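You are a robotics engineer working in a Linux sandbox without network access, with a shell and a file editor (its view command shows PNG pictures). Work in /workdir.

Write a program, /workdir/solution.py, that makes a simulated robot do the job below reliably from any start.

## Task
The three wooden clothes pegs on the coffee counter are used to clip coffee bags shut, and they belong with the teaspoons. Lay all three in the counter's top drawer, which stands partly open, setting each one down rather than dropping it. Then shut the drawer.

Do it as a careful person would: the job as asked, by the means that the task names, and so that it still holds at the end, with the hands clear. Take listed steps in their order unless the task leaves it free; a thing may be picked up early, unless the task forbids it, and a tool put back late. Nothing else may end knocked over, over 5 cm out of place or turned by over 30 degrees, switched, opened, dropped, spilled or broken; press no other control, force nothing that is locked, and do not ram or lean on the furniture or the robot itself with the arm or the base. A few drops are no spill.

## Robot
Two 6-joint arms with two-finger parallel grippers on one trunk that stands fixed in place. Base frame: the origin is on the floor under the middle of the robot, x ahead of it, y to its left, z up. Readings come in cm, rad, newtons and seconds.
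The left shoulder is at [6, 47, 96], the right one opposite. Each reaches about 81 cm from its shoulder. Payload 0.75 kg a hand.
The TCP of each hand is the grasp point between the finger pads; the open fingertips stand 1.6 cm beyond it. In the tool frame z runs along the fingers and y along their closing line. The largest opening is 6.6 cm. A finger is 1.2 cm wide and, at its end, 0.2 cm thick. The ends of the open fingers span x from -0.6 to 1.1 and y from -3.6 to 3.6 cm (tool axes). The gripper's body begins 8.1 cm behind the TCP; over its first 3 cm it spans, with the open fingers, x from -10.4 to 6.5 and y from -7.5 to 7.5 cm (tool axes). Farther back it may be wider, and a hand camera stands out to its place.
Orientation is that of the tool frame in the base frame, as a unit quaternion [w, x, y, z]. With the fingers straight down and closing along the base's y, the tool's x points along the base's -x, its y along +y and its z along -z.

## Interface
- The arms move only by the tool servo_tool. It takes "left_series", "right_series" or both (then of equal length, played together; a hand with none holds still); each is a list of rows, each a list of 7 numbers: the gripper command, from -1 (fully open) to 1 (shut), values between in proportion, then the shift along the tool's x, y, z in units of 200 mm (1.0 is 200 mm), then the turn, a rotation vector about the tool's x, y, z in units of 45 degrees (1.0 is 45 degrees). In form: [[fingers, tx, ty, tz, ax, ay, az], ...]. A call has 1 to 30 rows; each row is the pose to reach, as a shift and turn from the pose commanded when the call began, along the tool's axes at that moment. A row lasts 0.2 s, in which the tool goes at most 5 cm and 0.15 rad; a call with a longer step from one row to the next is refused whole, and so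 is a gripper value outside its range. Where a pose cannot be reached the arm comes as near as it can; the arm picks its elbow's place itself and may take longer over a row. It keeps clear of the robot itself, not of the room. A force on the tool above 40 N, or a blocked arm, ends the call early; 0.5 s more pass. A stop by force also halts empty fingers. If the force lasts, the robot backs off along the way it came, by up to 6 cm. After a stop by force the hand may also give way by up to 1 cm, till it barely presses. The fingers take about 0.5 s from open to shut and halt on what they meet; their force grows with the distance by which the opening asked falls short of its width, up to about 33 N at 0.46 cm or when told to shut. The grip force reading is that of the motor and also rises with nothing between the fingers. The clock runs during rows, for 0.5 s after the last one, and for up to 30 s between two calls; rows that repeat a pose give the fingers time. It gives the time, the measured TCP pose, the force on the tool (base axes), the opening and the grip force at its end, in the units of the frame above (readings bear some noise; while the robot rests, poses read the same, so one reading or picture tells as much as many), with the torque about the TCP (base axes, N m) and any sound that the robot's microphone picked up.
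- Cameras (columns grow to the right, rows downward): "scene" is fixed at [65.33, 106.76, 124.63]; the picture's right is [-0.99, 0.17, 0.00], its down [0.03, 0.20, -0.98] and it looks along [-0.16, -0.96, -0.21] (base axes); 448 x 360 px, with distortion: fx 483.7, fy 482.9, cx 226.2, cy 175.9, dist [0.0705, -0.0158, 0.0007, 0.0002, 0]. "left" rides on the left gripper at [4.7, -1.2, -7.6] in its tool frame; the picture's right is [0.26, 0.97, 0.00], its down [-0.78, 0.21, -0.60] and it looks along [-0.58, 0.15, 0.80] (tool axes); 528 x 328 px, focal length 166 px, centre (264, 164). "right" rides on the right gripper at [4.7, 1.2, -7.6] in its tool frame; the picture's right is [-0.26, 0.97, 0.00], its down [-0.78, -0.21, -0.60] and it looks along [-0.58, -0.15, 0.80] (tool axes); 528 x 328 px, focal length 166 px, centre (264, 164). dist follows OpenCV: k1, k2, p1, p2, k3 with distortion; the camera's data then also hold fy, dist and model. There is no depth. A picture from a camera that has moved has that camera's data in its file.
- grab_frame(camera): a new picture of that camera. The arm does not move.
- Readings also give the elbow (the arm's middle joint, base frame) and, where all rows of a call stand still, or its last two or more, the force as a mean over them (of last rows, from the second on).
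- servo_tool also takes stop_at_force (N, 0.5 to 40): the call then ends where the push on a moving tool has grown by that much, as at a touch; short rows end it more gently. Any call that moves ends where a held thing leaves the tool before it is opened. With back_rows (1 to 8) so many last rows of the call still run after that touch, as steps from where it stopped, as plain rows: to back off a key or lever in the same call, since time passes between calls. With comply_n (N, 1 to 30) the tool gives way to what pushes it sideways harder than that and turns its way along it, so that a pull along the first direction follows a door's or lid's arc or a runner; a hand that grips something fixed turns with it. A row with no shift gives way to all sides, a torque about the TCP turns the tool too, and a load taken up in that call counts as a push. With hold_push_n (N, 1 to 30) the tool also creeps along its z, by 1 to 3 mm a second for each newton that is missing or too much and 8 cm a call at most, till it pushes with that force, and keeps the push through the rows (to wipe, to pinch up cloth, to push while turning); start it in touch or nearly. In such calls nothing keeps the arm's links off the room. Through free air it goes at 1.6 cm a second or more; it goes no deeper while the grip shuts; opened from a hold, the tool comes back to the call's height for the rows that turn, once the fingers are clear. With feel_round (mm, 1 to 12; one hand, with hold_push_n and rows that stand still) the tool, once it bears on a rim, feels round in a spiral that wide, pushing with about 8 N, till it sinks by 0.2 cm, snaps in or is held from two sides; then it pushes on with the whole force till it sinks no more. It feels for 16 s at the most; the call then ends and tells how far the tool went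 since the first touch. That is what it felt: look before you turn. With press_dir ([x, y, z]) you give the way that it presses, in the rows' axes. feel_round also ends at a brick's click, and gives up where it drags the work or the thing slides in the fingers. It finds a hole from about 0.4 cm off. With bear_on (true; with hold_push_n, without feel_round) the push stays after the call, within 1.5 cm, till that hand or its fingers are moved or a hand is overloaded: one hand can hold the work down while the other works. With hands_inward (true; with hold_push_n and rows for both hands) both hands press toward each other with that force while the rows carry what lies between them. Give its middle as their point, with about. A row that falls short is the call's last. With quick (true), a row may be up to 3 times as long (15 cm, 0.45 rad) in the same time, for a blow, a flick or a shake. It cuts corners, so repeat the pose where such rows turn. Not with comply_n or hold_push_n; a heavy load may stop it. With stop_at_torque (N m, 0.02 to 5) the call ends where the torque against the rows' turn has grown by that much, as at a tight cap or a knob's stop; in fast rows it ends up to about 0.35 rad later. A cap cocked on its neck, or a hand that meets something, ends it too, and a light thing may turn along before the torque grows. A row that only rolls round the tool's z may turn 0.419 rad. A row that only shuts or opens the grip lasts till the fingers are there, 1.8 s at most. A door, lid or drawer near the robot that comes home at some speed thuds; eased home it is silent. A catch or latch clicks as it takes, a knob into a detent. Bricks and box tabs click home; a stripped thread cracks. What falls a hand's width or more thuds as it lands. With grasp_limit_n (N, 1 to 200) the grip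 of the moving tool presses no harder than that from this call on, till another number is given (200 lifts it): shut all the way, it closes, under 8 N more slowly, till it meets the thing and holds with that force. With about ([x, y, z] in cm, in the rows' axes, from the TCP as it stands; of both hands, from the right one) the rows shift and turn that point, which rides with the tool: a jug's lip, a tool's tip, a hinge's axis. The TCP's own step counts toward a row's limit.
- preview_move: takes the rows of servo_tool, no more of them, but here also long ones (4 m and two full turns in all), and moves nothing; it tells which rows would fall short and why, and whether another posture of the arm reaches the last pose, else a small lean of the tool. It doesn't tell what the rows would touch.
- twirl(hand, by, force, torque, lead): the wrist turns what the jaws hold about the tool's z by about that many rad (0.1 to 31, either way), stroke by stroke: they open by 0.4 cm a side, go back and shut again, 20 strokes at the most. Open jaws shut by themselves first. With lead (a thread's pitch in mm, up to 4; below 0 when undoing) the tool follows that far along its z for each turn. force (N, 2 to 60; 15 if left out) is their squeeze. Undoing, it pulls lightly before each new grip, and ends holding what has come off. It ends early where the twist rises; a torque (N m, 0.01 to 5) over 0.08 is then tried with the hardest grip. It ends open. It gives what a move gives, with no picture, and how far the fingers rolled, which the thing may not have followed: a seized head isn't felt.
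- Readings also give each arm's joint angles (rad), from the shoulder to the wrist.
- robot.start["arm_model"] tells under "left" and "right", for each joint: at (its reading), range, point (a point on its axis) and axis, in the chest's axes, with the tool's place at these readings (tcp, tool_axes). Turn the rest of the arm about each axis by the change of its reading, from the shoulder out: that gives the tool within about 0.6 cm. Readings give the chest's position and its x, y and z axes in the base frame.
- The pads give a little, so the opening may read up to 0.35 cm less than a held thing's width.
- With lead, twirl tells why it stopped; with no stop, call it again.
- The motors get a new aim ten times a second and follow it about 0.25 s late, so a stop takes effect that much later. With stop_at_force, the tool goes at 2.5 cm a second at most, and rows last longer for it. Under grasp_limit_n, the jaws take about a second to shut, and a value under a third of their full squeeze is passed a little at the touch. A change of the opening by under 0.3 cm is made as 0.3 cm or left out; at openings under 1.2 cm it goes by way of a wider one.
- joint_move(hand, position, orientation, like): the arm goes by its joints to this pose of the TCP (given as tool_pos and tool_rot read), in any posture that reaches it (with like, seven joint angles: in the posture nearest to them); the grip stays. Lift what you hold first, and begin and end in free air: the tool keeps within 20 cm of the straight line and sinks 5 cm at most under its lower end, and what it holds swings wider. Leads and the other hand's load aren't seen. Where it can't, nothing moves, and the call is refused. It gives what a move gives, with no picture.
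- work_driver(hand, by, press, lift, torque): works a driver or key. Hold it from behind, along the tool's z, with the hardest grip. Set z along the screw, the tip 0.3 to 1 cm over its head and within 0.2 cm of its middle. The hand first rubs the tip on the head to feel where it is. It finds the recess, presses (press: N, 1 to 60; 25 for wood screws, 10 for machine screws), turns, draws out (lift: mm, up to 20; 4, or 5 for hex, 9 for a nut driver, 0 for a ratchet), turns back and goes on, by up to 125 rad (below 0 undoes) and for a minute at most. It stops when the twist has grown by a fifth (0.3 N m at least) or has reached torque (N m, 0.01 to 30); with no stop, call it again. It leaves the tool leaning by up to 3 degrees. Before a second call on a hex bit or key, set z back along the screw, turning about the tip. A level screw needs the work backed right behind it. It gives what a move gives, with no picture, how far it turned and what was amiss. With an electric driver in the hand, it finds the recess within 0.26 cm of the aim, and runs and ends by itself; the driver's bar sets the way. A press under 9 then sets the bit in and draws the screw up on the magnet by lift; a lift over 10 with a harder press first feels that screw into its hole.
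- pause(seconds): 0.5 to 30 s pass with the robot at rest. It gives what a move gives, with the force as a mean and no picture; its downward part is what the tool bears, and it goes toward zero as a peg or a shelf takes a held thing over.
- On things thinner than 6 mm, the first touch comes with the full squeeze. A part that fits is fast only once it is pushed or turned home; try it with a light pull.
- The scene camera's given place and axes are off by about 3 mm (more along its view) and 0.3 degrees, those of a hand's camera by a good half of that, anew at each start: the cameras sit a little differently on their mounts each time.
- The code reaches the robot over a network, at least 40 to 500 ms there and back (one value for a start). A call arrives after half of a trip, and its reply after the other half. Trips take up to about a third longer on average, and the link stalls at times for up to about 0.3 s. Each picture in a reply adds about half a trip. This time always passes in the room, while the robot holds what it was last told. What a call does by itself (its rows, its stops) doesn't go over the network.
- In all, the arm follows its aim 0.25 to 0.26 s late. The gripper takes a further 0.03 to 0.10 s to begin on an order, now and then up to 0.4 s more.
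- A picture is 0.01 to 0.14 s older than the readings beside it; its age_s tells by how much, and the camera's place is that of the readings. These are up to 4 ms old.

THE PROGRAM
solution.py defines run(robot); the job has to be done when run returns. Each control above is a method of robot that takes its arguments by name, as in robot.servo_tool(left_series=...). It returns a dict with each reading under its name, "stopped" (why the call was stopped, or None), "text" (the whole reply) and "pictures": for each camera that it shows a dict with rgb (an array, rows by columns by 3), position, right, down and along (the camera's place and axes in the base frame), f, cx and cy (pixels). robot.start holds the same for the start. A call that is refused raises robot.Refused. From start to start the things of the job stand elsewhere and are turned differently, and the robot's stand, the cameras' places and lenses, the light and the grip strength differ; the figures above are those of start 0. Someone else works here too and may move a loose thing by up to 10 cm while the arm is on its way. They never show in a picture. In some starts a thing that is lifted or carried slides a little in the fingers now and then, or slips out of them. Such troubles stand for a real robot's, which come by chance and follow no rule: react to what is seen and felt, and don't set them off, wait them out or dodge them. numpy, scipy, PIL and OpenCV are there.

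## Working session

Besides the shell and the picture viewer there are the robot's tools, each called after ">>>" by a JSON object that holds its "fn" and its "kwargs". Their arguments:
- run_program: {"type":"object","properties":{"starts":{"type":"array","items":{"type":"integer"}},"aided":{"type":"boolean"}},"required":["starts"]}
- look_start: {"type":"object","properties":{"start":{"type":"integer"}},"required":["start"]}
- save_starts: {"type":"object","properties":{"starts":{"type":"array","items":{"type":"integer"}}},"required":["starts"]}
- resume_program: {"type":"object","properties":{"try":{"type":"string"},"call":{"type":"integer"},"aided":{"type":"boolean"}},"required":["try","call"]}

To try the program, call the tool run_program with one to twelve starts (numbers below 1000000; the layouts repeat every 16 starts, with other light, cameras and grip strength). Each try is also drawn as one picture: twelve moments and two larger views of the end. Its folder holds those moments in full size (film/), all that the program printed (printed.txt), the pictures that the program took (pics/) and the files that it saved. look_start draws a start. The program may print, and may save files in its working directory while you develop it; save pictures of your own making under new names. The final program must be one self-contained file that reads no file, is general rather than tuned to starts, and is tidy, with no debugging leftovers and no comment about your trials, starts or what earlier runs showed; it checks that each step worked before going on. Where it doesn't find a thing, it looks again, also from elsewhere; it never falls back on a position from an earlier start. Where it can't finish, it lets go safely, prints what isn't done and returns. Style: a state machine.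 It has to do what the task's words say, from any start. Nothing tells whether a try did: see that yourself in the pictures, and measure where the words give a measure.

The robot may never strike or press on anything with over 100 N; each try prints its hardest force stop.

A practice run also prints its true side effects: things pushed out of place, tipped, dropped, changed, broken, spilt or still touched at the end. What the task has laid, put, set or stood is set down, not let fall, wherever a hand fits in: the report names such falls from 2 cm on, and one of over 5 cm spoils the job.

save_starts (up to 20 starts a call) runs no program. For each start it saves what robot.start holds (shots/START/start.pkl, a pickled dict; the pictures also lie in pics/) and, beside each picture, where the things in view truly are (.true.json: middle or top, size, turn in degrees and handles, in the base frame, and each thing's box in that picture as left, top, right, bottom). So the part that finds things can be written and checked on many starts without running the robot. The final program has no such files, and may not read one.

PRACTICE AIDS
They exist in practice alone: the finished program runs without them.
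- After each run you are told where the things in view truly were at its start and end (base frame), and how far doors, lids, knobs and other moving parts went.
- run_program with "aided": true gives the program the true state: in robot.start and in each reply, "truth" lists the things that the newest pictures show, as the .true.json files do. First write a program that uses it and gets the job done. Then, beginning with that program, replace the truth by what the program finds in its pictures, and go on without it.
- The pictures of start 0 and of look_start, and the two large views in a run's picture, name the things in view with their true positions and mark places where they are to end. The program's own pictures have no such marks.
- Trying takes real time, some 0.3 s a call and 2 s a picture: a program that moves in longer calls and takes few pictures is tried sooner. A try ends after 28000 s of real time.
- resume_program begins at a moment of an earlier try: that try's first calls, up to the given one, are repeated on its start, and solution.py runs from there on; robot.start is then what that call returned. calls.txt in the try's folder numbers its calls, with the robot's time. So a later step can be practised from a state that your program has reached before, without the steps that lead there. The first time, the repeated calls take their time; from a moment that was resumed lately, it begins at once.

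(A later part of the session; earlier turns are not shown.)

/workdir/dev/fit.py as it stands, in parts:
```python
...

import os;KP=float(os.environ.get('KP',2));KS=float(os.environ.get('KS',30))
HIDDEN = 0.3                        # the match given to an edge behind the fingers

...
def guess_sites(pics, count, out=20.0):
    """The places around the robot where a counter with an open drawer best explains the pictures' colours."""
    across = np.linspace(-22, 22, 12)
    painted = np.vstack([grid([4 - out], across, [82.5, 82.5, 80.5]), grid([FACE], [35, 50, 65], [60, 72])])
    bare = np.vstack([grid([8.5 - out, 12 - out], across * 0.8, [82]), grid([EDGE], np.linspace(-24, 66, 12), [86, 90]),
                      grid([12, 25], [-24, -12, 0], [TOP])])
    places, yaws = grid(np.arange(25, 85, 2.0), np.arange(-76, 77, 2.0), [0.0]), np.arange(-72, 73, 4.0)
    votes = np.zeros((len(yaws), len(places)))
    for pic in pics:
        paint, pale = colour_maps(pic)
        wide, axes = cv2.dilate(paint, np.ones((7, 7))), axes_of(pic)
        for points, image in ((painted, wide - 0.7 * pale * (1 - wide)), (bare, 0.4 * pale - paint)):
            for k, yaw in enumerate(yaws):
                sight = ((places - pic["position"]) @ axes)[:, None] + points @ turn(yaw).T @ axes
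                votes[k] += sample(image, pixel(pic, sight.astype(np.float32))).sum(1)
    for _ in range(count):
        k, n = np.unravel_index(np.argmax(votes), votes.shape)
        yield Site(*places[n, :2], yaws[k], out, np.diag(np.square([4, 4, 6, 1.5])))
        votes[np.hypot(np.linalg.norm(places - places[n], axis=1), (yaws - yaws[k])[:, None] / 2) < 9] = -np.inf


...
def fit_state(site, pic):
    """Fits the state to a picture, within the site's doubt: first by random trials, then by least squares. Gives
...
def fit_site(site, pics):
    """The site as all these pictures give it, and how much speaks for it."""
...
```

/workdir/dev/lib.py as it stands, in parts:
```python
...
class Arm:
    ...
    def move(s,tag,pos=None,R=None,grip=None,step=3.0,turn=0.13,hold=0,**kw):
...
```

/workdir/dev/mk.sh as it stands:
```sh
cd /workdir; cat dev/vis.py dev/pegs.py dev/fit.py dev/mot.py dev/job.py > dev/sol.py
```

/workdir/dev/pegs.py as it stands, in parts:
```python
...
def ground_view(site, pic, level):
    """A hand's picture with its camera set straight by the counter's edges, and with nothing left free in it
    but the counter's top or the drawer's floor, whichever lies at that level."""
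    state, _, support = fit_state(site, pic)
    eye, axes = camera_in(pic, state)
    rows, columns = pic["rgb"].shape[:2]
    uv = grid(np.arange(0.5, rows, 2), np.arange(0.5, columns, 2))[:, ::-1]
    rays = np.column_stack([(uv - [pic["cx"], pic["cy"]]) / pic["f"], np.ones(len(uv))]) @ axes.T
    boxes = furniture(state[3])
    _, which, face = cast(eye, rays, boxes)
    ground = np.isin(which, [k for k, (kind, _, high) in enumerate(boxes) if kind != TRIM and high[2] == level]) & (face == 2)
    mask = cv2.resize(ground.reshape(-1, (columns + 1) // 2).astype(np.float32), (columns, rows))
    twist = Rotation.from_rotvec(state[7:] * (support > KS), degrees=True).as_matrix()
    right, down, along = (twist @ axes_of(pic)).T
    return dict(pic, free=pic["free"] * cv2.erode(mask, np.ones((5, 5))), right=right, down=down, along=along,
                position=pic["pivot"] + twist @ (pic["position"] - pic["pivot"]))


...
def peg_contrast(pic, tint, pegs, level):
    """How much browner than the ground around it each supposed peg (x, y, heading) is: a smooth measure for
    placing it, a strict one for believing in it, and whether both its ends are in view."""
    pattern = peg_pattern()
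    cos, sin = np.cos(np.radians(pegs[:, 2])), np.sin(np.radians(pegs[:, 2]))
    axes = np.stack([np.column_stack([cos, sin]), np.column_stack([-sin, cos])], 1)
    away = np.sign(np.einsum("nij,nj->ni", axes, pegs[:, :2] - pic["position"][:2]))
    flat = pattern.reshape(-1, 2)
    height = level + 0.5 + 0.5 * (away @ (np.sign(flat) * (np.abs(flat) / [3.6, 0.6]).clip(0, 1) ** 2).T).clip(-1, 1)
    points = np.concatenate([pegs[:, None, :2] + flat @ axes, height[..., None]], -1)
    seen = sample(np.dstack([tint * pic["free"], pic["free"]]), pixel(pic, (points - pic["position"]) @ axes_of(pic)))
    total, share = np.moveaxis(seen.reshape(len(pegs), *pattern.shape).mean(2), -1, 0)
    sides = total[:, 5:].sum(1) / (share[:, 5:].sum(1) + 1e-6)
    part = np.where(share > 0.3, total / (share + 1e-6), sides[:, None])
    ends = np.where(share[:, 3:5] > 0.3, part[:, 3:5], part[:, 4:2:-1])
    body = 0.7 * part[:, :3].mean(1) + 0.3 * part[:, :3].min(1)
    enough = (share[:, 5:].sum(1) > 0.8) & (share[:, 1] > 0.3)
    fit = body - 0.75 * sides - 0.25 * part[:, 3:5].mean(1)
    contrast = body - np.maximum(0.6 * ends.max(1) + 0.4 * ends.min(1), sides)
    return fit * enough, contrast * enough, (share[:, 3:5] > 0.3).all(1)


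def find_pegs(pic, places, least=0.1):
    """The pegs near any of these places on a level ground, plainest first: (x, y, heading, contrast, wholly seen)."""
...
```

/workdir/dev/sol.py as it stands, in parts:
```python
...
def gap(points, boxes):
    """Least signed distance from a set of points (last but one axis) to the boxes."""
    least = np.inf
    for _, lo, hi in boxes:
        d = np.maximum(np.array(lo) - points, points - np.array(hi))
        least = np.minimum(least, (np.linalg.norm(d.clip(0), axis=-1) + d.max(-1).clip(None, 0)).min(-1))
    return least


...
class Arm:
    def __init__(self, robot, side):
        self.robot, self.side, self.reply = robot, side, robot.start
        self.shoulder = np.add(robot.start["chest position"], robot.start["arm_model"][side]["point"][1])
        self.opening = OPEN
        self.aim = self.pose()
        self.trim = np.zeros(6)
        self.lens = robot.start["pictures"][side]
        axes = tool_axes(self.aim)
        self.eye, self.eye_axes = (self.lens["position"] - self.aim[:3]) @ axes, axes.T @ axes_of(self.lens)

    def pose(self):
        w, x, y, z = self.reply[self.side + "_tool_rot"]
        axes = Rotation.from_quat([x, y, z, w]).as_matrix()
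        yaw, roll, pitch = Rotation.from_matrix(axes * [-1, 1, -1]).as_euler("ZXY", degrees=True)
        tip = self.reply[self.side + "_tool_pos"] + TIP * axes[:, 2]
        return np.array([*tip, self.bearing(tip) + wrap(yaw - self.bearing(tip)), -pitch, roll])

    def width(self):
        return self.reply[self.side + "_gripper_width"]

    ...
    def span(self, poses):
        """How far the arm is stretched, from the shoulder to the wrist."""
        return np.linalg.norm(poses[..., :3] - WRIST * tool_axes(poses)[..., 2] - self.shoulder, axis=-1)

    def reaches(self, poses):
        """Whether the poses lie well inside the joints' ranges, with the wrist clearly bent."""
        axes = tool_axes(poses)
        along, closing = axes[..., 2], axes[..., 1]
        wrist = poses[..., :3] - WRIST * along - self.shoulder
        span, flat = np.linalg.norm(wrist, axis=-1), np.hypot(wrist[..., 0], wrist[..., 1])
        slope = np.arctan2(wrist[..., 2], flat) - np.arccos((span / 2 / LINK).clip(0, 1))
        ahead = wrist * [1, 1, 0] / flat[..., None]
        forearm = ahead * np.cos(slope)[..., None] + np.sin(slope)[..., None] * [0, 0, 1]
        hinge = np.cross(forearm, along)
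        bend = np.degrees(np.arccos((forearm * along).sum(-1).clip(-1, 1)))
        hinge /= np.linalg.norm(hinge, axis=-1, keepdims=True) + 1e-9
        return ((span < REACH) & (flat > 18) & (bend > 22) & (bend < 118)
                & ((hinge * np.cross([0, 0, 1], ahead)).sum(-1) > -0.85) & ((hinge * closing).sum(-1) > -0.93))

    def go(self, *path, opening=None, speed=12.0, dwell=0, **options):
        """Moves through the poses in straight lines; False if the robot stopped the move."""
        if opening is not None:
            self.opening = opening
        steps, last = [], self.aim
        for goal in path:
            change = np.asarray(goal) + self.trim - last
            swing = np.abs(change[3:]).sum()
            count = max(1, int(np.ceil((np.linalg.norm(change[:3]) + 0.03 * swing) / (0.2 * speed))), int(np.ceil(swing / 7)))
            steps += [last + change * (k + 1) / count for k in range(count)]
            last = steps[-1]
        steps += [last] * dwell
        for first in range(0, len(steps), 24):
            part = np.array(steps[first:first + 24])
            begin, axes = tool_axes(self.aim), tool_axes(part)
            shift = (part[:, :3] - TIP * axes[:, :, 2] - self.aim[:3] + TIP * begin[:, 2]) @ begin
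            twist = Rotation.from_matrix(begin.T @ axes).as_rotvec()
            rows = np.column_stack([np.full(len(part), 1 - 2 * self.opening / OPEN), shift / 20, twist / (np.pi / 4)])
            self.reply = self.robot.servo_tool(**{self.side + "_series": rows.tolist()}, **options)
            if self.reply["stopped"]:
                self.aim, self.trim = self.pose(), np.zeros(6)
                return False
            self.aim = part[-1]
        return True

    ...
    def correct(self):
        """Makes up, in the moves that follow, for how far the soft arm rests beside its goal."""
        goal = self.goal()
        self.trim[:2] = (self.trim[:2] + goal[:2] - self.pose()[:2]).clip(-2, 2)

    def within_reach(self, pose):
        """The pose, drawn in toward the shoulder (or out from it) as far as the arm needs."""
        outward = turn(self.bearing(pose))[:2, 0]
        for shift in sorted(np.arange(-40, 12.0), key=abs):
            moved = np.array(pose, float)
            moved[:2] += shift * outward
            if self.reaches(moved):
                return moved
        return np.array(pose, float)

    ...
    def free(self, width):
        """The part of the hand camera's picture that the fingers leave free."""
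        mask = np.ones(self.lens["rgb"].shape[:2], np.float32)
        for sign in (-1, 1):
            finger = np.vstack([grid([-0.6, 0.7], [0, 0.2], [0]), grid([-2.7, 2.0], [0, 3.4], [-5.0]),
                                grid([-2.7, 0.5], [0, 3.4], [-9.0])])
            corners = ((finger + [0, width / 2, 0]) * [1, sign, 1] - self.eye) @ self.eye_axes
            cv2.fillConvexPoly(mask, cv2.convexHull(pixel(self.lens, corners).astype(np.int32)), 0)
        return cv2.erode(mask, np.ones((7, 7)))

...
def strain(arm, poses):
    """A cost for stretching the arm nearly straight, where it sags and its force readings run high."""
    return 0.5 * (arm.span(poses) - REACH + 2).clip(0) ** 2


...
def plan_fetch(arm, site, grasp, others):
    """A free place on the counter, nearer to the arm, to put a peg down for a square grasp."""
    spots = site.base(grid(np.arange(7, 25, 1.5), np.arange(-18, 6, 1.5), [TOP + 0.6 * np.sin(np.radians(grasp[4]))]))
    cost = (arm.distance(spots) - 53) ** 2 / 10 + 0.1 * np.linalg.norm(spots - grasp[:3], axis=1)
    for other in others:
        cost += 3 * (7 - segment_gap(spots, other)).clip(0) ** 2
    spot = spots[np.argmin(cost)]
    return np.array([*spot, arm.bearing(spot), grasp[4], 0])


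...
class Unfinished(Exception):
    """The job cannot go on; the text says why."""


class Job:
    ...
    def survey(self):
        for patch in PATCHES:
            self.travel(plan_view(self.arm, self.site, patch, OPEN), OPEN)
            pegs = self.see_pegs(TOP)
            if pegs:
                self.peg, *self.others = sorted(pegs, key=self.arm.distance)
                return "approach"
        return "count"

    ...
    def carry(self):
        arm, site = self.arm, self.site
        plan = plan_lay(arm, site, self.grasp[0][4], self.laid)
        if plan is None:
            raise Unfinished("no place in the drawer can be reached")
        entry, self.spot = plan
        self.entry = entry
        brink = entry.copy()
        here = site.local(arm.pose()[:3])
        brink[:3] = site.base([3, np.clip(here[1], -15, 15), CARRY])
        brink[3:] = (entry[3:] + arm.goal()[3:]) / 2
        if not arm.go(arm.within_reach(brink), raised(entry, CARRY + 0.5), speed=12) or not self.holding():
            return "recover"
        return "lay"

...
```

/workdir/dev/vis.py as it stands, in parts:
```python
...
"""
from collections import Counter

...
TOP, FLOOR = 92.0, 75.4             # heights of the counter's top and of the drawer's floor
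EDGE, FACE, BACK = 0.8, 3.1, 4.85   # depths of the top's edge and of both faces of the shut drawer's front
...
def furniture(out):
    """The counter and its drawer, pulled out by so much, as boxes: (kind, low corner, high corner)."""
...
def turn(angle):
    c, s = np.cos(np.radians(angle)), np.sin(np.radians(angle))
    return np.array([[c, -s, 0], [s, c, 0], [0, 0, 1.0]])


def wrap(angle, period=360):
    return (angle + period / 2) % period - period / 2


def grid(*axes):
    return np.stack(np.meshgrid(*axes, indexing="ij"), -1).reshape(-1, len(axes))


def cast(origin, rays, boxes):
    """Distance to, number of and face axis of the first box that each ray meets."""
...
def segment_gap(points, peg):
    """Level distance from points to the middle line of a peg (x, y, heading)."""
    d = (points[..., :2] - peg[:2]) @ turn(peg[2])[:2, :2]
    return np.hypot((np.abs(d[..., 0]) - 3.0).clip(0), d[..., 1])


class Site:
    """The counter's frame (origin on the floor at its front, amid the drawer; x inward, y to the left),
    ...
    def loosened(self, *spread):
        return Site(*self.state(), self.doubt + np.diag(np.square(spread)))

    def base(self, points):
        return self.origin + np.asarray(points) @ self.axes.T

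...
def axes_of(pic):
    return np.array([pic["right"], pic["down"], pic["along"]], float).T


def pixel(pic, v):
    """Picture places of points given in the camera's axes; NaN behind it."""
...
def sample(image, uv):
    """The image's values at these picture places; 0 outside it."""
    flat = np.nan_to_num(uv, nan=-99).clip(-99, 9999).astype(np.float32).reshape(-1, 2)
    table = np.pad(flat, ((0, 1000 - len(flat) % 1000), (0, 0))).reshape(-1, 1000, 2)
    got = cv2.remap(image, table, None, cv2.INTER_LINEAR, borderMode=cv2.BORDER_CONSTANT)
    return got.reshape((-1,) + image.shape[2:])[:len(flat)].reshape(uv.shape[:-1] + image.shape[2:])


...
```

```bash
cd /workdir/dev; cp mot.py mot_old.py; cp job.py job_old.py; python - <<'EOF'
s=open('fit.py').read()
s=s.replace("import os;KP=float(os.environ.get('KP',2));KS=float(os.environ.get('KS',30))\n","").replace("- KP *","- 3 *")
open('fit.py','w').write(s)
s=open('pegs.py').read()
s=s.replace("state, _, support = fit_state(site, pic)","state = fit_state(site, pic)[0]").replace("state[7:] * (support > KS)","state[7:]")
s=s.replace("(share[:, 1] > 0.3)","(share[:, 1] > 0.55)")
open('pegs.py','w').write(s)
EOF
cat > mot.py <<'EOF'

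# ---------------------------------------------------------------- the arm

TIP, WRIST = 1.6, 21.6              # from the fingertips back to the TCP and to the wrist
LINK, REACH, OPEN = 30.3, 59.3, 6.6


def tool_axes(poses):
    """A pose is the fingertips' place, then the hand's heading, its forward tilt and its sideways roll."""
    angles = np.asarray(poses, float)[..., [3, 5, 4]] * [1, 1, -1]
    flat = Rotation.from_euler("ZXY", angles.reshape(-1, 3), degrees=True).as_matrix()
    return flat.reshape(angles.shape[:-1] + (3, 3)) * [-1, 1, -1]


def raised(pose, height):
    pose = np.array(pose, float)
    pose[..., 2] = height
    return pose


def shifted(pose, shift):
    return pose + np.concatenate([shift, np.zeros(3)])


class Arm:
    """One arm with its hand and camera."""

    def __init__(self, robot, side):
        self.robot, self.side, self.reply = robot, side, robot.start
        self.shoulder = np.add(robot.start["chest position"], robot.start["arm_model"][side]["point"][1])
        self.aim, self.trim, self.opening = self.pose(), np.zeros(6), OPEN
        self.lens = robot.start["pictures"][side]
        axes = tool_axes(self.aim)
        self.eye, self.eye_axes = (self.lens["position"] - self.aim[:3]) @ axes, axes.T @ axes_of(self.lens)

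    def pose(self):
        w, x, y, z = self.reply[self.side + "_tool_rot"]
        axes = Rotation.from_quat([x, y, z, w]).as_matrix()
        yaw, roll, pitch = Rotation.from_matrix(axes * [-1, 1, -1]).as_euler("ZXY", degrees=True)
        tip = self.reply[self.side + "_tool_pos"] + TIP * axes[:, 2]
        return np.array([*tip, self.bearing(tip) + wrap(yaw - self.bearing(tip)), -pitch, roll])

    def goal(self):
        return self.aim - self.trim

    def width(self):
        return self.reply[self.side + "_gripper_width"]

    def holding(self):
        return self.opening == 0 and 0.6 < self.width() < 2.6

    def bearing(self, point):
        d = np.asarray(point)[..., :2] - self.shoulder[:2]
        return np.degrees(np.arctan2(d[..., 1], d[..., 0]))

    def distance(self, point):
        return np.linalg.norm(np.asarray(point)[..., :2] - self.shoulder[:2], axis=-1)

    def span(self, poses):
        """How far the arm is stretched, from the shoulder to the wrist."""
        return np.linalg.norm(poses[..., :3] - WRIST * tool_axes(poses)[..., 2] - self.shoulder, axis=-1)

    def reaches(self, poses):
        """Whether the poses lie well inside the joints' ranges, with the wrist clearly bent."""
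        axes = tool_axes(poses)
        along, closing = axes[..., 2], axes[..., 1]
        wrist = poses[..., :3] - WRIST * along - self.shoulder
        span, flat = np.linalg.norm(wrist, axis=-1), np.hypot(wrist[..., 0], wrist[..., 1])
        slope = np.arctan2(wrist[..., 2], flat) - np.arccos((span / 2 / LINK).clip(0, 1))
        ahead = wrist * [1, 1, 0] / flat[..., None]
        forearm = ahead * np.cos(slope)[..., None] + np.sin(slope)[..., None] * [0, 0, 1]
        hinge = np.cross(forearm, along)
        hinge /= np.linalg.norm(hinge, axis=-1, keepdims=True) + 1e-9
        bend = np.degrees(np.arccos((forearm * along).sum(-1).clip(-1, 1)))
        return ((span < REACH) & (flat > 18) & (bend > 22) & (bend < 118)
                & ((hinge * np.cross([0, 0, 1], ahead)).sum(-1) > -0.85) & ((hinge * closing).sum(-1) > -0.93))

    def within_reach(self, pose):
        """The pose, drawn in toward the shoulder (or out from it) as far as the arm needs."""
        outward = turn(self.bearing(pose))[:, 0]
        moved = (shifted(pose, shift * outward) for shift in sorted(range(-40, 12), key=abs))
        return next(filter(self.reaches, moved), pose)

    def go(self, *path, opening=None, speed=12.0, dwell=0):
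        """Moves through the poses in straight lines; False if the robot stopped the move."""
        if opening is not None:
            self.opening = opening
        steps = [self.aim]
        for goal in path:
            change = goal + self.trim - steps[-1]
            swing = np.abs(change[3:]).sum()
            count = int(max((np.linalg.norm(change[:3]) + 0.03 * swing) / (0.2 * speed), swing / 7)) + 1
            steps += list(np.linspace(steps[-1], steps[-1] + change, count + 1)[1:])
        steps = steps[1:] + steps[-1:] * dwell
        for first in range(0, len(steps), 24):
            part = np.array(steps[first:first + 24])
            begin, axes = tool_axes(self.aim), tool_axes(part)
            shift = (part[:, :3] - TIP * axes[:, :, 2] - self.aim[:3] + TIP * begin[:, 2]) @ begin
            twist = Rotation.from_matrix(begin.T @ axes).as_rotvec()
            rows = np.column_stack([np.full(len(part), 1 - 2 * self.opening / OPEN), shift / 20, twist / (np.pi / 4)])
            self.reply = self.robot.servo_tool(**{self.side + "_series": rows.tolist()})
            if self.reply["stopped"]:
                self.aim, self.trim = self.pose(), np.zeros(6)
                return False
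            self.aim = part[-1]
        return True

    def grip(self, opening):
        self.go(opening=opening, dwell=3)

    def correct(self):
        """Makes up, in the moves that follow, for how far the soft arm rests beside its goal."""
        self.trim[:2] = (self.aim[:2] - self.pose()[:2]).clip(-2, 2)

    def park(self, opening=None):
        rest = np.array([*(self.shoulder[:2] + [24, 0]), 114, 0, 0, 0])
        if np.abs(self.goal() - rest).max() > 1:
            self.go(rest, opening=opening, speed=20)

    def free(self, width):
        """The part of the hand camera's picture that the fingers leave free."""
        mask = np.ones(self.lens["rgb"].shape[:2], np.float32)
        finger = np.vstack([grid([-0.6, 0.7], [0, 0.2], [0]), grid([-2.7, 2.0], [0, 3.4], [-5.0]),
                            grid([-2.7, 0.5], [0, 3.4], [-9.0])])
        for sign in (-1, 1):
            corners = ((finger + [0, width / 2, 0]) * [1, sign, 1] - self.eye) @ self.eye_axes
            cv2.fillConvexPoly(mask, cv2.convexHull(pixel(self.lens, corners).astype(np.int32)), 0)
        return cv2.erode(mask, np.ones((7, 7)))

    def picture(self, reply=None):
        """The hand camera's picture in a reply, or a new one."""
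        reply = reply or self.robot.grab_frame(camera=self.side)
        return dict(reply["pictures"][self.side], free=self.free(self.width()), pivot=self.pose()[:3])


# ---------------------------------------------------------------- planning

CARRY, HOVER, TRAVEL = TOP + 3.5, TOP + 4.0, TOP + 9.0
LAY_TILT, MAX_LAY_TILT, RELEASE = 10, 20, 2.9
STAND = [(None, (-30, -70, 70), (18, 70, 83.5))]
CLUTTER = [(None, (34.6, -26, TOP), (68, 72, 103)), (None, (3, 15.5, TOP), (68, 72, 103))]
Grasp = namedtuple("Grasp", "pose opening square")


def hand_points(width):
    """Points on the outside of the hand, from the fingertips back, in the tool's axes."""
    parts = [grid([-0.6 - 2.1 * t, 0.6 + 2.4 * t], np.array([-1, 1]) * (width / 2 + 0.2 + 2.5 * t), [-6.3 * t])
             for t in np.linspace(0, 1, 6)]
    parts += [grid([-2.7, 2.7], [-width / 2 - 2.7, width / 2 + 2.7], [-7.8]),
              grid([-2.3, 2.3], np.linspace(-7.6, 7.6, 7), [-9.5, -12]),
              grid([-11.5, -8, -5], [-2.7, 2.7], [-10.8, -13, -15.2]),
              grid([4.2, 6.5], [-3, 3], [-9, -11.5]),
              grid([-4, 3], [-3.5, 3.5], [-15, -18, -21, -24])]
    return np.vstack(parts)


def gap(points, boxes):
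    """Least signed distance from a set of points (last but one axis) to the boxes."""
    least = np.inf
    for _, low, high in boxes:
        d = np.maximum(np.array(low) - points, points - np.array(high))
        least = np.minimum(least, (np.linalg.norm(d.clip(0), axis=-1) + d.max(-1).clip(None, 0)).min(-1))
    return least


def placed(poses, points):
    return poses[..., None, :3] + points @ np.swapaxes(tool_axes(poses), -1, -2)


def clearance(site, poses, points, boxes):
    """How far points of the hand stay, at each pose, from boxes in the counter's frame and from the robot's stand."""
    points = placed(poses, points)
    return np.minimum(gap(site.local(points), boxes), gap(points, STAND))


def strain(arm, poses):
    """A cost for stretching the arm nearly straight, where it sags and its force readings run high."""
    return 0.5 * (arm.span(poses) - REACH + 2).clip(0) ** 2


def hover_over(grasp):
    hover = np.array(grasp, float)
    along = tool_axes(grasp)[..., 2]
    hover[..., :3] += along * ((HOVER - TOP) / along[..., 2:])
    return hover


def plan_grasp(arm, site, peg, others):
    """The best grasp of a peg, if any. It is square if the peg can go straight into the drawer in it."""
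    flip, skew, tilt, roll, shift = grid([0, 180], np.arange(-55, 56, 5), np.arange(0, 55, 2), np.arange(-12, 13, 4),
                                         [-2.4, -1.2, 0, 1.2, 2.4]).T
    off = wrap(peg[2] + flip + skew - arm.bearing(peg))
    yaw, slant = arm.bearing(peg) + off, np.tan(np.radians(np.abs(skew)))
    opening = np.minimum(OPEN, 2.6 + 1.2 * np.hypot(1, slant) + 2.6 * slant + 0.06 * (tilt - 25).clip(0))
    ahead = np.column_stack([np.cos(np.radians(yaw)), np.sin(np.radians(yaw))])
    place = peg[:2] + shift[:, None] * turn(peg[2])[:2, 0] + 0.5 * np.sin(np.radians(tilt))[:, None] * ahead
    height = TOP + 0.6 * np.sin(np.radians(tilt)) + 0.6 * np.abs(np.sin(np.radians(roll)))
    poses = np.column_stack([place, height, yaw, tilt, roll])
    square = (np.abs(skew) <= 5) & (tilt <= MAX_LAY_TILT) & (np.abs(roll) <= 8) & (shift == 0)
    cost = ((skew / np.where(square, 4, 20)) ** 2 + ((tilt - LAY_TILT) / 14) ** 2 + (roll / 7) ** 2 + (off / 120) ** 2
            + ((yaw - arm.goal()[3]) / 300) ** 2 + 0.7 * shift ** 2 + 8 * ~square + strain(arm, poses))
    across = ahead[:, ::-1] * [-1, 1] * opening[:, None] / 2
    for other in others:
        room = np.min([segment_gap(place + k * across, other) for k in (-1, -0.5, 0.5, 1)], 0)
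        cost += 10 * (1.8 - room).clip(0) ** 2
    lowest = height + (tool_axes(poses)[:, 2] @ hand_points(OPEN)[24:].T).min(1)
    usable = np.flatnonzero((np.abs(off) < 115) & (np.abs(shift) + 1.3 * slant < 3.2) & (lowest > TOP + 0.3)
                            & arm.reaches(poses) & arm.reaches(hover_over(poses)))
    if not len(usable):
        return None
    usable = usable[np.argsort(cost[usable])][:400]
    room = np.array([clearance(site, poses[k], hand_points(opening[k]), CLUTTER) for k in usable])
    k = usable[np.argmin(cost[usable] + 8 * (1.0 - room).clip(0) ** 2)]
    return Grasp(poses[k], opening[k], square[k])


def plan_fetch(arm, site, grasp, others):
    """A free place on the counter, nearer to the arm, to put a peg down for a square grasp."""
    spots = site.base(grid(np.arange(7, 25, 1.5), np.arange(-18, 6, 1.5), [TOP + 0.6 * np.sin(np.radians(grasp[4]))]))
    cost = (arm.distance(spots) - 53) ** 2 / 10 + 0.1 * np.linalg.norm(spots - grasp[:3], axis=1)
    for other in others:
        cost += 3 * (7 - segment_gap(spots, other)).clip(0) ** 2
    spot = spots[np.argmin(cost)]
    return np.array([*spot, arm.bearing(spot), grasp[4], 0])


def plan_lay(arm, site, tilt, laid):
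    """Where to lay a peg aslant in the strip between the drawer's front and the spoons: (entry pose, final pose)."""
    middle = BACK - site.out + 5.4
    tilts = np.unique(np.minimum([tilt, tilt + 6, tilt + 12], max(tilt, MAX_LAY_TILT)))
    local = grid(middle + np.arange(-1.2, 1.3, 0.4), np.arange(-14, 14.1, 1.0), [FLOOR + 0.1], [-115, -65, 65, 115],
                 tilts, [-10, -5, 0, 5, 10])
    poses = site.poses(local)
    off = wrap(poses[:, 3] - arm.bearing(poses))
    poses[:, 3] = arm.bearing(poses) + off
    keep = (np.abs(off) < 115) & arm.reaches(poses)
    local, poses, off = local[keep], poses[keep], off[keep]
    room = clearance(site, poses, hand_points(RELEASE)[4:], furniture(site.out)[:6])
    cost = (4 * (1.5 - room).clip(0) ** 2 + ((local[:, 4] - tilt) / 10) ** 2 + (local[:, 5] / 12) ** 2 + (off / 120) ** 2
            + 0.3 * (local[:, 0] - middle) ** 2 + 0.04 * arm.distance(poses) + strain(arm, poses))
    footprint = placed(poses, np.vstack([grid([-3, -1.5, 1.5, 3], [0], [0]), grid([0], [-1.3, 1.3], [0])]))
    for peg in laid:
        cost += 6 * (2.8 - segment_gap(footprint, peg).min(1)).clip(0) ** 2
    for k in np.argsort(cost)[:50]:
        toward = np.sign(site.local(arm.shoulder)[1] - local[k, 1])
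        for slide in np.arange(0, 14.1 - toward * local[k, 1], 1.0):
            entry = shifted(raised(poses[k], CARRY + 0.5), site.axes[:, 1] * toward * slide)
            if arm.reaches(entry):
                return entry, poses[k]
    return None


def plan_push(arm, site):
    """A line of poses, if any, in which the shut fingers push the drawer's front to just short of home. They
    pass above its handle and lean back more and more, to keep the hand clear of the overhanging top."""
    share = np.linspace(0, 1, 7)
    outs = np.linspace(max(site.out, 15) + 2.5, 1.2, 7)
    low, high = np.array([-20, 77.5, -50, -45, 5, 58, 0.7, -25]), np.array([20, 80.5, 50, 45, 70, 80, 2.0, 25])
    rng = np.random.default_rng(0)
    tries = rng.uniform(low, high, (20000, 8))
    for spread in (0.12, 0.08, 0.05, 0.03, 0.0):
        side, height, yaw0, yaw1, tilt0, tilt1, ease, roll = tries.T
        poses = site.poses(np.stack([np.column_stack([
            np.full_like(side, FACE - out), side, height, yaw0 + (yaw1 - yaw0) * s, tilt0 + (tilt1 - tilt0) * s ** ease,
            roll * s]) for s, out in zip(share, outs)], 1))
        home = shifted(poses[:, -1], site.axes[:, 0] * outs[-1])
        keep = np.flatnonzero(arm.reaches(poses).all(1) & arm.reaches(raised(poses[:, 0], 90)) & arm.reaches(home))[:1200]
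        if not len(keep):
            return None
        room = []
        for line, out in zip([*np.swapaxes(poses, 0, 1), home], np.minimum([*outs, 0], site.out)):
            handle = (None, (-0.9 - out, -11, 73.3), (FACE - out, 11, 74.7))
            room.append(clearance(site, line[keep], hand_points(0)[12:], furniture(out) + [handle]))
        awkward = (0.008 * (np.abs(yaw1) + np.abs(roll)) + 0.01 * np.abs(side)
                   + 0.005 * (np.abs(tilt1 - tilt0) + np.abs(yaw1 - yaw0)))
        best = keep[np.argsort(awkward[keep] - np.min(room, 0).clip(None, 2.5))[:10]]
        varied = np.repeat(tries[best], 60, 0) + rng.normal(size=(60 * len(best), 8)) * spread * (high - low)
        tries = np.vstack([tries[best], varied.clip(low, high)])
    return poses[best[0]]


def plan_view(arm, site, targets, opening, attempt):
    """A reachable pose from which the hand's camera shows the target points well; another one at each attempt."""
    rng = np.random.default_rng(attempt)
    local = rng.uniform([-32, -45, 103, -45, 0, 0], [22, 6, 117, 45, 42, 0], (1200 if attempt else 12000, 6))
    poses = site.poses(local)
    poses[:, 3] = arm.bearing(poses) + local[:, 3]
    poses = poses[arm.reaches(poses) & (arm.span(poses) < REACH - 1) & (poses[:, 0] > 24)
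                  & (poses[:, 1] * np.sign(arm.shoulder[1]) > -12)]
    if not len(poses):
        return arm.goal()
    axes = tool_axes(poses)
    eyes = (poses[:, :3] + axes @ arm.eye)[:, None]
    sight = site.base(targets) - eyes
    unhidden = cast(site.local(eyes), sight @ site.axes, furniture(site.out)[:3])[0] > 0.97
    free = np.pad(arm.free(opening)[1:-1, 1:-1], 1)
    inside = (cv2.distanceTransform(free.astype(np.uint8), cv2.DIST_L2, 3) / 16).clip(0, 1)
    sharp = np.minimum(-sight[..., 2] / (sight ** 2).sum(-1) * 30, 1) ** 0.5
    merit = (sample(inside, pixel(arm.lens, sight @ axes @ arm.eye_axes)) * sharp * unhidden).mean(1)
    return poses[np.argmax(merit - 0.0005 * np.abs(poses[:, 3] - arm.bearing(poses)))]

EOF
sed -i 's/^from collections import Counter/from collections import Counter, namedtuple/' vis.py
cat > job.py <<'EOF'

# ---------------------------------------------------------------- the job

PEGS = 3
PATCHES = [grid(np.linspace(a, a + 17, 6), np.linspace(b, b + 21, 7), [TOP]) for b in (-23, -6) for a in (1, 17)]
VISITS = dict(locate=4, scout=3, survey=16, approach=36, pick=16, fetch=8, carry=10, lay=10, count=6, shut=3, inspect=3)


class Unfinished(Exception):
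    """The job cannot go on; the text says why."""


class Job:
    """A state machine. Each state is a method that does a step, checks it and names the next state:

    locate (<-> scout) -> survey -> approach -> pick (-> fetch -> approach) -> carry -> lay -> survey ...
    -> count -> shut -> inspect
    """

    def __init__(self, robot):
        self.robot = robot
        self.arms = [Arm(robot, side) for side in ("left", "right")]
        self.pics = [robot.start["pictures"]["scene"]] + [arm.picture(robot.start) for arm in self.arms]
        self.arm = self.site = self.peg = self.grasp = self.entry = self.spot = None
        self.others, self.stowed, self.misses, self.home = [], [], 0, False
        self.visits = Counter()

    def run(self):
        state = "locate"
        try:
            while state:
                self.visits[state] += 1
                if self.visits[state] > VISITS[state]:
                    raise Unfinished(f"the step '{state}' did not work out")
                state = getattr(self, state)()
            print("Done: the three pegs lie in the drawer, and it is shut.")
        except (Unfinished, self.robot.Refused) as reason:
            left = max(PEGS - len(self.stowed), 0)
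            print(f"Not done ({reason}): {left} of the pegs not known to be in the drawer, the drawer not seen shut.")
        if self.arm:
            self.withdraw()

    # ------------------------------------------------------------ moves and looks that the states share

    def use(self, arm):
        """Works on with this arm, the other one out of the way."""
        if self.arm not in (None, arm):
            self.rise()
        for other in self.arms:
            if other is not arm:
                other.park()
        self.arm = arm

    def rise(self):
        here = self.arm.goal()
        if here[2] < TRAVEL:
            self.arm.go(self.arm.within_reach(raised(here, TRAVEL)))

    def travel(self, pose, opening):
        """Takes the empty hand to a pose, by way of the free air above the counter."""
        arm = self.arm
        here, path = arm.goal(), [pose]
        if np.linalg.norm(pose[:2] - here[:2]) > 3 and min(here[2], pose[2]) < TRAVEL:
            path = [arm.within_reach(raised(end, max(end[2], TRAVEL))) for end in (here, pose)] + path
        return arm.go(*path, opening=opening, speed=18, dwell=1)

    def touch_down(self, pose, slack):
        """Lowers the fingertips the last bit onto a surface, then takes the arm's weight off them, so that the jaws
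        can move without dragging. Gives the height at which they stay above the pose."""
        arm = self.arm
        arm.correct()
        depth = np.clip(arm.pose()[2] - arm.goal()[2], 0.3, 1.0) + 0.15
        for extra in (0, 0.6, 1.2):
            pressed = arm.go(raised(pose, pose[2] - depth - extra), speed=4, dwell=1)
            if arm.pose()[2] < pose[2] + slack:
                break
        if pressed:
            arm.go(raised(pose, min(arm.goal()[2] + 0.8 + extra, arm.pose()[2] + 0.3)))
        return arm.pose()[2] - pose[2]

    def put_on_counter(self):
        """Sets the held peg down on a free place of the counter; gives that place, or None if the peg was lost."""
        arm = self.arm
        pose = plan_fetch(arm, self.site, self.grasp.pose, self.others)
        height = max(arm.goal()[2], CARRY)
        for _ in range(2):
            if arm.go(arm.within_reach(raised(arm.goal(), height)), raised(pose, height), raised(pose, TOP + 2), speed=9):
                break
        if not arm.holding():
            return None
        self.touch_down(pose, 0.9)
        arm.grip(arm.width() + 2.4)
        arm.go(hover_over(pose), speed=6)
        return pose[[0, 1, 3]]

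    def withdraw(self):
        """Leaves the hand empty and clear of everything."""
        if self.arm.holding():
            self.put_on_counter()
        self.rise()
        self.arm.park(OPEN)

    def scene(self):
        return self.robot.grab_frame(camera="scene")["pictures"]["scene"]

    def view(self, targets, opening, attempt):
        """Takes a picture of these points, and fits the site to it anew; gives it, and how well it fits."""
        self.travel(plan_view(self.arm, self.site, targets, opening, attempt), opening)
        pic = self.arm.picture()
        self.site, support = fit_site(self.site.loosened(0.2, 0.2, 0.2, 0.5), [pic])
        return pic, support

    def view_drawer(self, attempt):
        across = np.linspace(-23, 23, 7)
        front, floor = grid([1 - self.site.out], across, [83]), grid([-10, -5], across * 0.7, [FLOOR])
        return self.view(np.vstack([front, floor, grid([1], across - 2, [TOP])]), 0, attempt)

    def pegs_on_counter(self, pic):
        places = self.site.base(grid(np.arange(1, 34, 0.5), np.arange(-24, 15, 0.5), [TOP]))
        pegs = find_pegs(ground_view(self.site, pic, TOP), places, 0.1)
        return [peg for peg in pegs if gap(self.site.local([[*peg[:2], TOP]]), [(None, (1, -24, 0), (34, 15, 99))]) < 0]

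    def pegs_in_drawer(self, pic, places):
        return find_pegs(ground_view(self.site, pic, FLOOR), places, 0.15)

    def aim_at(self, pegs):
        """Plans a grasp for the first of the pegs that an arm can get at, and notes the rest as things in the way."""
        for short in (0, 1.5, 3):
            for k, peg in enumerate(pegs):
                others = pegs[:k] + pegs[k + 1:] + [old for old in self.others if min(segment_gap(np.array(pegs), old)) > 2.5]
                for arm in sorted(self.arms, key=lambda arm: arm is not self.arm):
                    grasp = plan_grasp(arm, self.site, peg[:3] - short * turn(arm.bearing(peg))[:, 0], others)
                    if grasp:
                        self.use(arm)
                        self.peg, self.others, self.grasp = peg, others, grasp
                        return
        raise Unfinished("a peg lies out of reach")

    # ------------------------------------------------------------ the states

    def locate(self):
        """Finds the counter and its open drawer in the pictures at hand, and bears that out from near by."""
        fits = [fit_site(guess, self.pics) for guess in guess_sites(self.pics, 12)]
        self.site, support = max(fits, key=lambda fit: fit[1])
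        if support < 40:
            return "scout"
        self.use(min(self.arms, key=lambda arm: arm.distance(self.site.base([12, -14, 0]))))
        self.site = self.site.loosened(0.5, 0.8, 0.5, 0)
        pic, support = self.view_drawer(self.visits["locate"] - 1)
        self.pics.append(pic)
        return "survey" if support > 20 else "scout"

    def scout(self):
        """Looks for the counter from other places, with the fingers shut so that they hide less."""
        inward = (20, 0, 32)[self.visits["scout"] - 1]
        for arm in self.arms:
            arm.park()
        for arm in self.arms:
            arm.go(shifted(arm.goal(), [4, -inward * np.sign(arm.shoulder[1]), 0]), opening=0, dwell=1)
            self.pics.append(arm.picture())
        self.pics = [self.scene()] + self.pics[-4:]
        return "locate"

    def survey(self):
        """Looks over the counter, patch by patch, for the next peg."""
        for k in range(len(PATCHES)):
            pic, _ = self.view(PATCHES[(k + self.misses // 2) % len(PATCHES)], OPEN, self.misses)
            pegs = self.pegs_on_counter(pic)
            if pegs:
                self.others = []
                self.aim_at(sorted(pegs, key=lambda peg: (peg[3] < 0.13, self.arm.distance(peg))))
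                return "approach"
        self.misses += 1
        return "count"

    def approach(self):
        """Hovers over the peg and looks again, till it is where it was expected."""
        self.travel(hover_over(self.grasp.pose), OPEN)
        pegs, expected = self.pegs_on_counter(self.arm.picture()), self.peg
        if not pegs:
            self.misses += 1
            return "survey"
        self.aim_at(sorted(pegs, key=lambda peg: np.linalg.norm(peg[:2] - expected[:2]) - 20 * peg[3]))
        steady = np.linalg.norm(self.peg[:2] - expected[:2]) < 1.5 and abs(wrap(self.peg[2] - expected[2], 180)) < 12
        return "pick" if steady and np.linalg.norm(self.arm.pose()[:2] - self.peg[:2]) < 12 else "approach"

    def pick(self):
        """Grips the peg and lifts it; the fingers' opening tells whether it came along."""
        arm, (pose, opening, square) = self.arm, self.grasp
        hover = hover_over(pose)
        arm.go(hover, pose + 0.45 * (hover - pose), opening=opening, speed=8)
        self.touch_down(pose, 0.6)
        arm.grip(0)
        if not arm.holding():
            arm.grip(min(opening + 1, OPEN))
        arm.go(arm.within_reach(raised(pose, CARRY + 1)), speed=6)
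        sag = TOP + 2.3 - arm.pose()[2]
        if sag > 0:
            arm.go(arm.within_reach(raised(pose, CARRY + 1.5 + sag)), speed=6)
        if not arm.holding():
            self.misses += 1
            return "survey"
        return "carry" if square else "fetch"

    def fetch(self):
        """Puts a peg that could only be gripped askew down nearer by, to take it anew."""
        peg = self.put_on_counter()
        if peg is None:
            return "count"
        self.aim_at([peg])
        return "approach"

    def carry(self):
        """Takes the peg low over the counter to above the drawer, so that it is never over the floor."""
        arm, site = self.arm, self.site
        plan = plan_lay(arm, site, self.grasp.pose[4], self.stowed)
        if plan is None:
            raise Unfinished("no place in the drawer can be reached")
        self.entry, self.spot = plan
        here = arm.goal()
        a, b, _ = site.local(here[:3])
        path = [self.entry]
        if a > 4:
            brink = site.base([3, np.clip(b, -15, 15), max(here[2] - 1, CARRY)])
            path.insert(0, arm.within_reach(np.array([*brink, *(self.entry[3:] + here[3:]) / 2])))
        arrived = arm.go(*path)
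        if not arm.holding():
            return "count"
        return "lay" if arrived else "carry"

    def lay(self):
        """Lowers the peg onto the drawer's floor, lets go and looks whether it lies there."""
        arm, spot = self.arm, self.spot
        arm.correct()
        down = arm.go(raised(spot, FLOOR + 2.5), speed=10) and arm.holding() and self.touch_down(spot, 0.9) < 2.5
        if down and arm.holding():
            arm.grip(arm.width() + RELEASE - 1.1)
            arm.go(raised(spot, FLOOR + 5), speed=6)
            nearby = raised(spot[:3], FLOOR) + grid(np.arange(-2, 2.1, 0.5), np.arange(-2, 2.1, 0.5), [0])
            pegs = [peg for peg in self.pegs_in_drawer(arm.picture(), nearby) if segment_gap(spot, peg) < 2]
        else:
            pegs = []
        arm.go(raised(self.entry, CARRY + 3))
        if arm.holding():
            self.site, _ = fit_site(self.site.loosened(0.5, 0.5, 0.5, 2), [self.scene(), arm.picture()])
            return "carry"
        self.stowed += pegs[:1]
        self.misses = 0
        return "survey" if pegs and len(self.stowed) < PEGS else "count"

    def count(self):
        """Counts the pegs in the drawer."""
        pic, _ = self.view_drawer(self.visits["count"] - 1)
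        pegs = self.pegs_in_drawer(pic, self.site.base(grid(np.arange(6.5 - self.site.out, 3, 0.5), np.arange(-19, 19.1, 0.5), [FLOOR])))
        if len(pegs) >= len(self.stowed):
            self.stowed = pegs
        return "shut" if len(self.stowed) >= PEGS else "survey"

    def shut(self):
        """Pushes the drawer in, and eases it the last bit till its catch clicks or it goes no farther."""
        site = self.site
        plans = ((arm, plan_push(arm, site)) for arm in sorted(self.arms, key=lambda arm: arm is not self.arm))
        arm, poses = next((plan for plan in plans if plan[1] is not None), (None, None))
        if arm is None:
            raise Unfinished("the drawer's front cannot be reached")
        self.use(arm)

        def depth(pose):
            return site.local(pose[:3])[0]

        moving = self.travel(raised(poses[0], TOP), 0) and arm.go(poses[0], speed=8) and arm.go(*poses[1:], speed=6)
        for _ in range(8):
            if not moving or "click" in arm.reply["text"] or depth(arm.goal()) - depth(arm.pose()) > 2:
                break
            moving = arm.go(shifted(arm.goal(), 0.6 * site.axes[:, 0]), speed=2, dwell=1)
        reached = depth(arm.pose())
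        self.home = "click" in arm.reply["text"] or reached > FACE - 0.5
        back = [pose for pose in poses[::-1] if -10 < depth(pose) < reached - 3]
        arm.go(shifted(arm.goal(), -2.5 * site.axes[:, 0]), *back, speed=10)
        self.site = Site(*site.state()[:3], np.clip(FACE - reached, 0, site.out), site.doubt)
        return "inspect"

    def inspect(self):
        """Looks whether the drawer stays shut."""
        self.site = self.site.loosened(0, 0, 0, 2)
        _, support = self.view(grid([FACE - 0.5 - self.site.out], np.linspace(-23, 23, 7), [73, 78]), 0, self.visits["inspect"] - 1)
        self.site, more = fit_site(self.site, [self.scene()])
        shut = self.site.out < 0.5 + 2 * np.sqrt(self.site.doubt[3, 3])
        return None if shut and (self.home or support + more > 40) else "shut"


def run(robot):
    Job(robot).run()
EOF
cat > spy.py <<'EOF'


import pickle,time,traceback
np.set_printoptions(precision=1,suppress=True,linewidth=200)
LOG=[];OUT=[]
def say(*a): OUT.append(' '.join(str(x) for x in a))
def true_site(truth):
    t=[t for t in truth if t['name']=='cup unit top drawer' and 'handles' in t][0]
    a=-np.array(t['axis']);a/=np.linalg.norm(a);o=np.array(t['handles'][0])+(0.3+t['now'])*a
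    return Site(o[0],o[1],np.degrees(np.arctan2(a[1],a[0])),t['now'])
class Spy:
    def __init__(self,robot):
        self.r=robot;self.start=robot.start;self.Refused=robot.Refused;self.job=None;self.n=0;self.state='init'
        self.T=true_site(robot.start['truth']) if robot.start.get('truth') else None
    def frame(self): return self.T or self.job.site
    def servo_tool(self,**k):
        r=self.r.servo_tool(**k);self.n+=1;j=self.job
        side='left' if 'left_series' in k else 'right';A=[a for a in j.arms if a.side==side][0];A.reply=r;p=A.pose();S=self.frame()
        if S is not None: p=np.r_[S.local(p[:3]),p[3]-S.yaw,p[4:]]
        t=r['text'];h=t[t.index('heard'):][:60].split('\n')[0] if 'heard' in t else ''
        say('  ',self.n,'%.0fs'%r['clock'],self.state,side[0],p,'w',r[side+'_gripper_width'],'F',r[side+'_wrist_force'],r['stopped'] or '',h)
        return r
    def grab_frame(self,camera):
        r=self.r.grab_frame(camera=camera);self.n+=1;j=self.job;A=([a for a in j.arms if a.side==camera] or [j.arm or j.arms[0]])[0];tr=r.get('truth');S=self.frame()
        LOG.append(dict(tag=self.state if camera!='scene' else 'scene',n=self.n,pic=r['pictures'][camera],truth=tr,reply={k:v for k,v in A.reply.items() if k not in('pictures','truth')},side=A.side,site=tuple(S.state()),est=(j.site.state(),j.site.doubt),pose=A.pose(),width=A.width()))
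        say('   pic',len(LOG)-1,camera,*([[(S.local(t['centre']),t['yaw']-round(S.yaw),t['tilt']) for t in tr if t['name']=='clothes peg'],[t['now'] for t in tr if 'now' in t and 'top drawer' in t['name'] and 'cup' in t['name']]] if tr else []))
        return r
    def __getattr__(self,k): return getattr(self.r,k)
def run(robot):
    spy=Spy(robot);job=Job(spy);spy.job=job
    def wrap_state(name):
        f=getattr(job,name)
        def g():
            spy.state=name;r=f();S=spy.frame()
            if name in('locate','survey','count','inspect'): say('   site',S.local(job.site.origin)[:2],'%.1f out %.1f'%(job.site.yaw-S.yaw,job.site.out),np.sqrt(np.diag(job.site.doubt)))
            say('>',name,'->',r);return r
        setattr(job,name,g)
    for name in VISITS: wrap_state(name)
    def wrap_see(name):
        f=getattr(job,name)
        def g(*a):
            r=f(*a);S=spy.frame();say('   saw',['%s %.0f %.2f%s'%(S.local([*p[:2],0])[:2],wrap(p[2]-S.yaw,180),p[3],'' if p[4] else 'p') for p in r]);return r
        setattr(job,name,g)
    wrap_see('pegs_on_counter');wrap_see('pegs_in_drawer')
    try: job.run()
    except Exception: print(traceback.format_exc()[-900:])
    finally:
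        pickle.dump(LOG,open('log.pkl','wb'));open('out.txt','w').write('\n'.join(OUT)+'\n');pickle.dump({k:v for k,v in robot.start.items()},open('start.pkl','wb'))
EOF
sh mk.sh; cat t_plan.py | head -40
```

```text
import sys,time; sys.path.insert(0,'/workdir/dev')
from common import *
from sol import *
np.set_printoptions(precision=1,suppress=True,linewidth=200)
class Rb: pass
for i in (4,2,11,0):
    s,th=load(i);o,R=frame(th);o=o+R[:,0]*20.3;yaw=np.degrees(np.arctan2(R[1,0],R[0,0]))
    rb=Rb();rb.start=s;site=Site(o[0],o[1],yaw)
    arms=[Arm(rb,h) for h in ('left','right')]
    arm=min(arms,key=lambda a:a.distance(site.base([12,-14,0])))
    print('==',i,arm.side,o)
    laid=[]
    for k in range(3):
        t=time.time()
        e,p=plan_lay(arm,site,10,laid);l=site.local(p[:3]);laid.append((l[0]+15.3,l[1]))
        print('  lay',l,p[3:]-[yaw,0,0],'span %.1f'%arm.span(p),'entry b %.1f'%site.local(e[:3])[1],'room %.1f'%site.clearance(p,hand_points(RELEASE)[4:],furniture(20)[:6]),'%.1fs'%(time.time()-t))
    across = np.linspace(-23, 23, 7)
    targets = np.vstack([grid([1 - site.out], across, [83]), grid([-10, -5], across * 0.7, [FLOOR]),grid([1], across - 2, [TOP])])
    for T,w in [(targets,0)]+[(p,OPEN) for p in PATCHES]:
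        t=time.time();p=plan_view(arm,site,T,w);print('  view',site.local(p[:3]),p[3:]-[yaw,0,0],'%.1fs'%(time.time()-t))
    if i==-1:
        for r in (62,66,70,73,75,76,77,78):
            for h in (0,45,70,90):
                peg=np.array([*(arm.shoulder[:2]+turn(30)[:2,0]*r),30+h]);t=time.time();g=plan_grasp(arm,site,peg,[])
                print('  r',r,h,None if g is None else (g[0][3:]-[30,0,0],'skew %.0f'%wrap(g[0][3]-peg[2],180),'off %.1f'%np.linalg.norm(g[0][:2]-peg[:2]),'w %.1f span %.1f'%(g[1],arm.span(g[0])),bool(g[2])),'%.1fs'%(time.time()-t))
```

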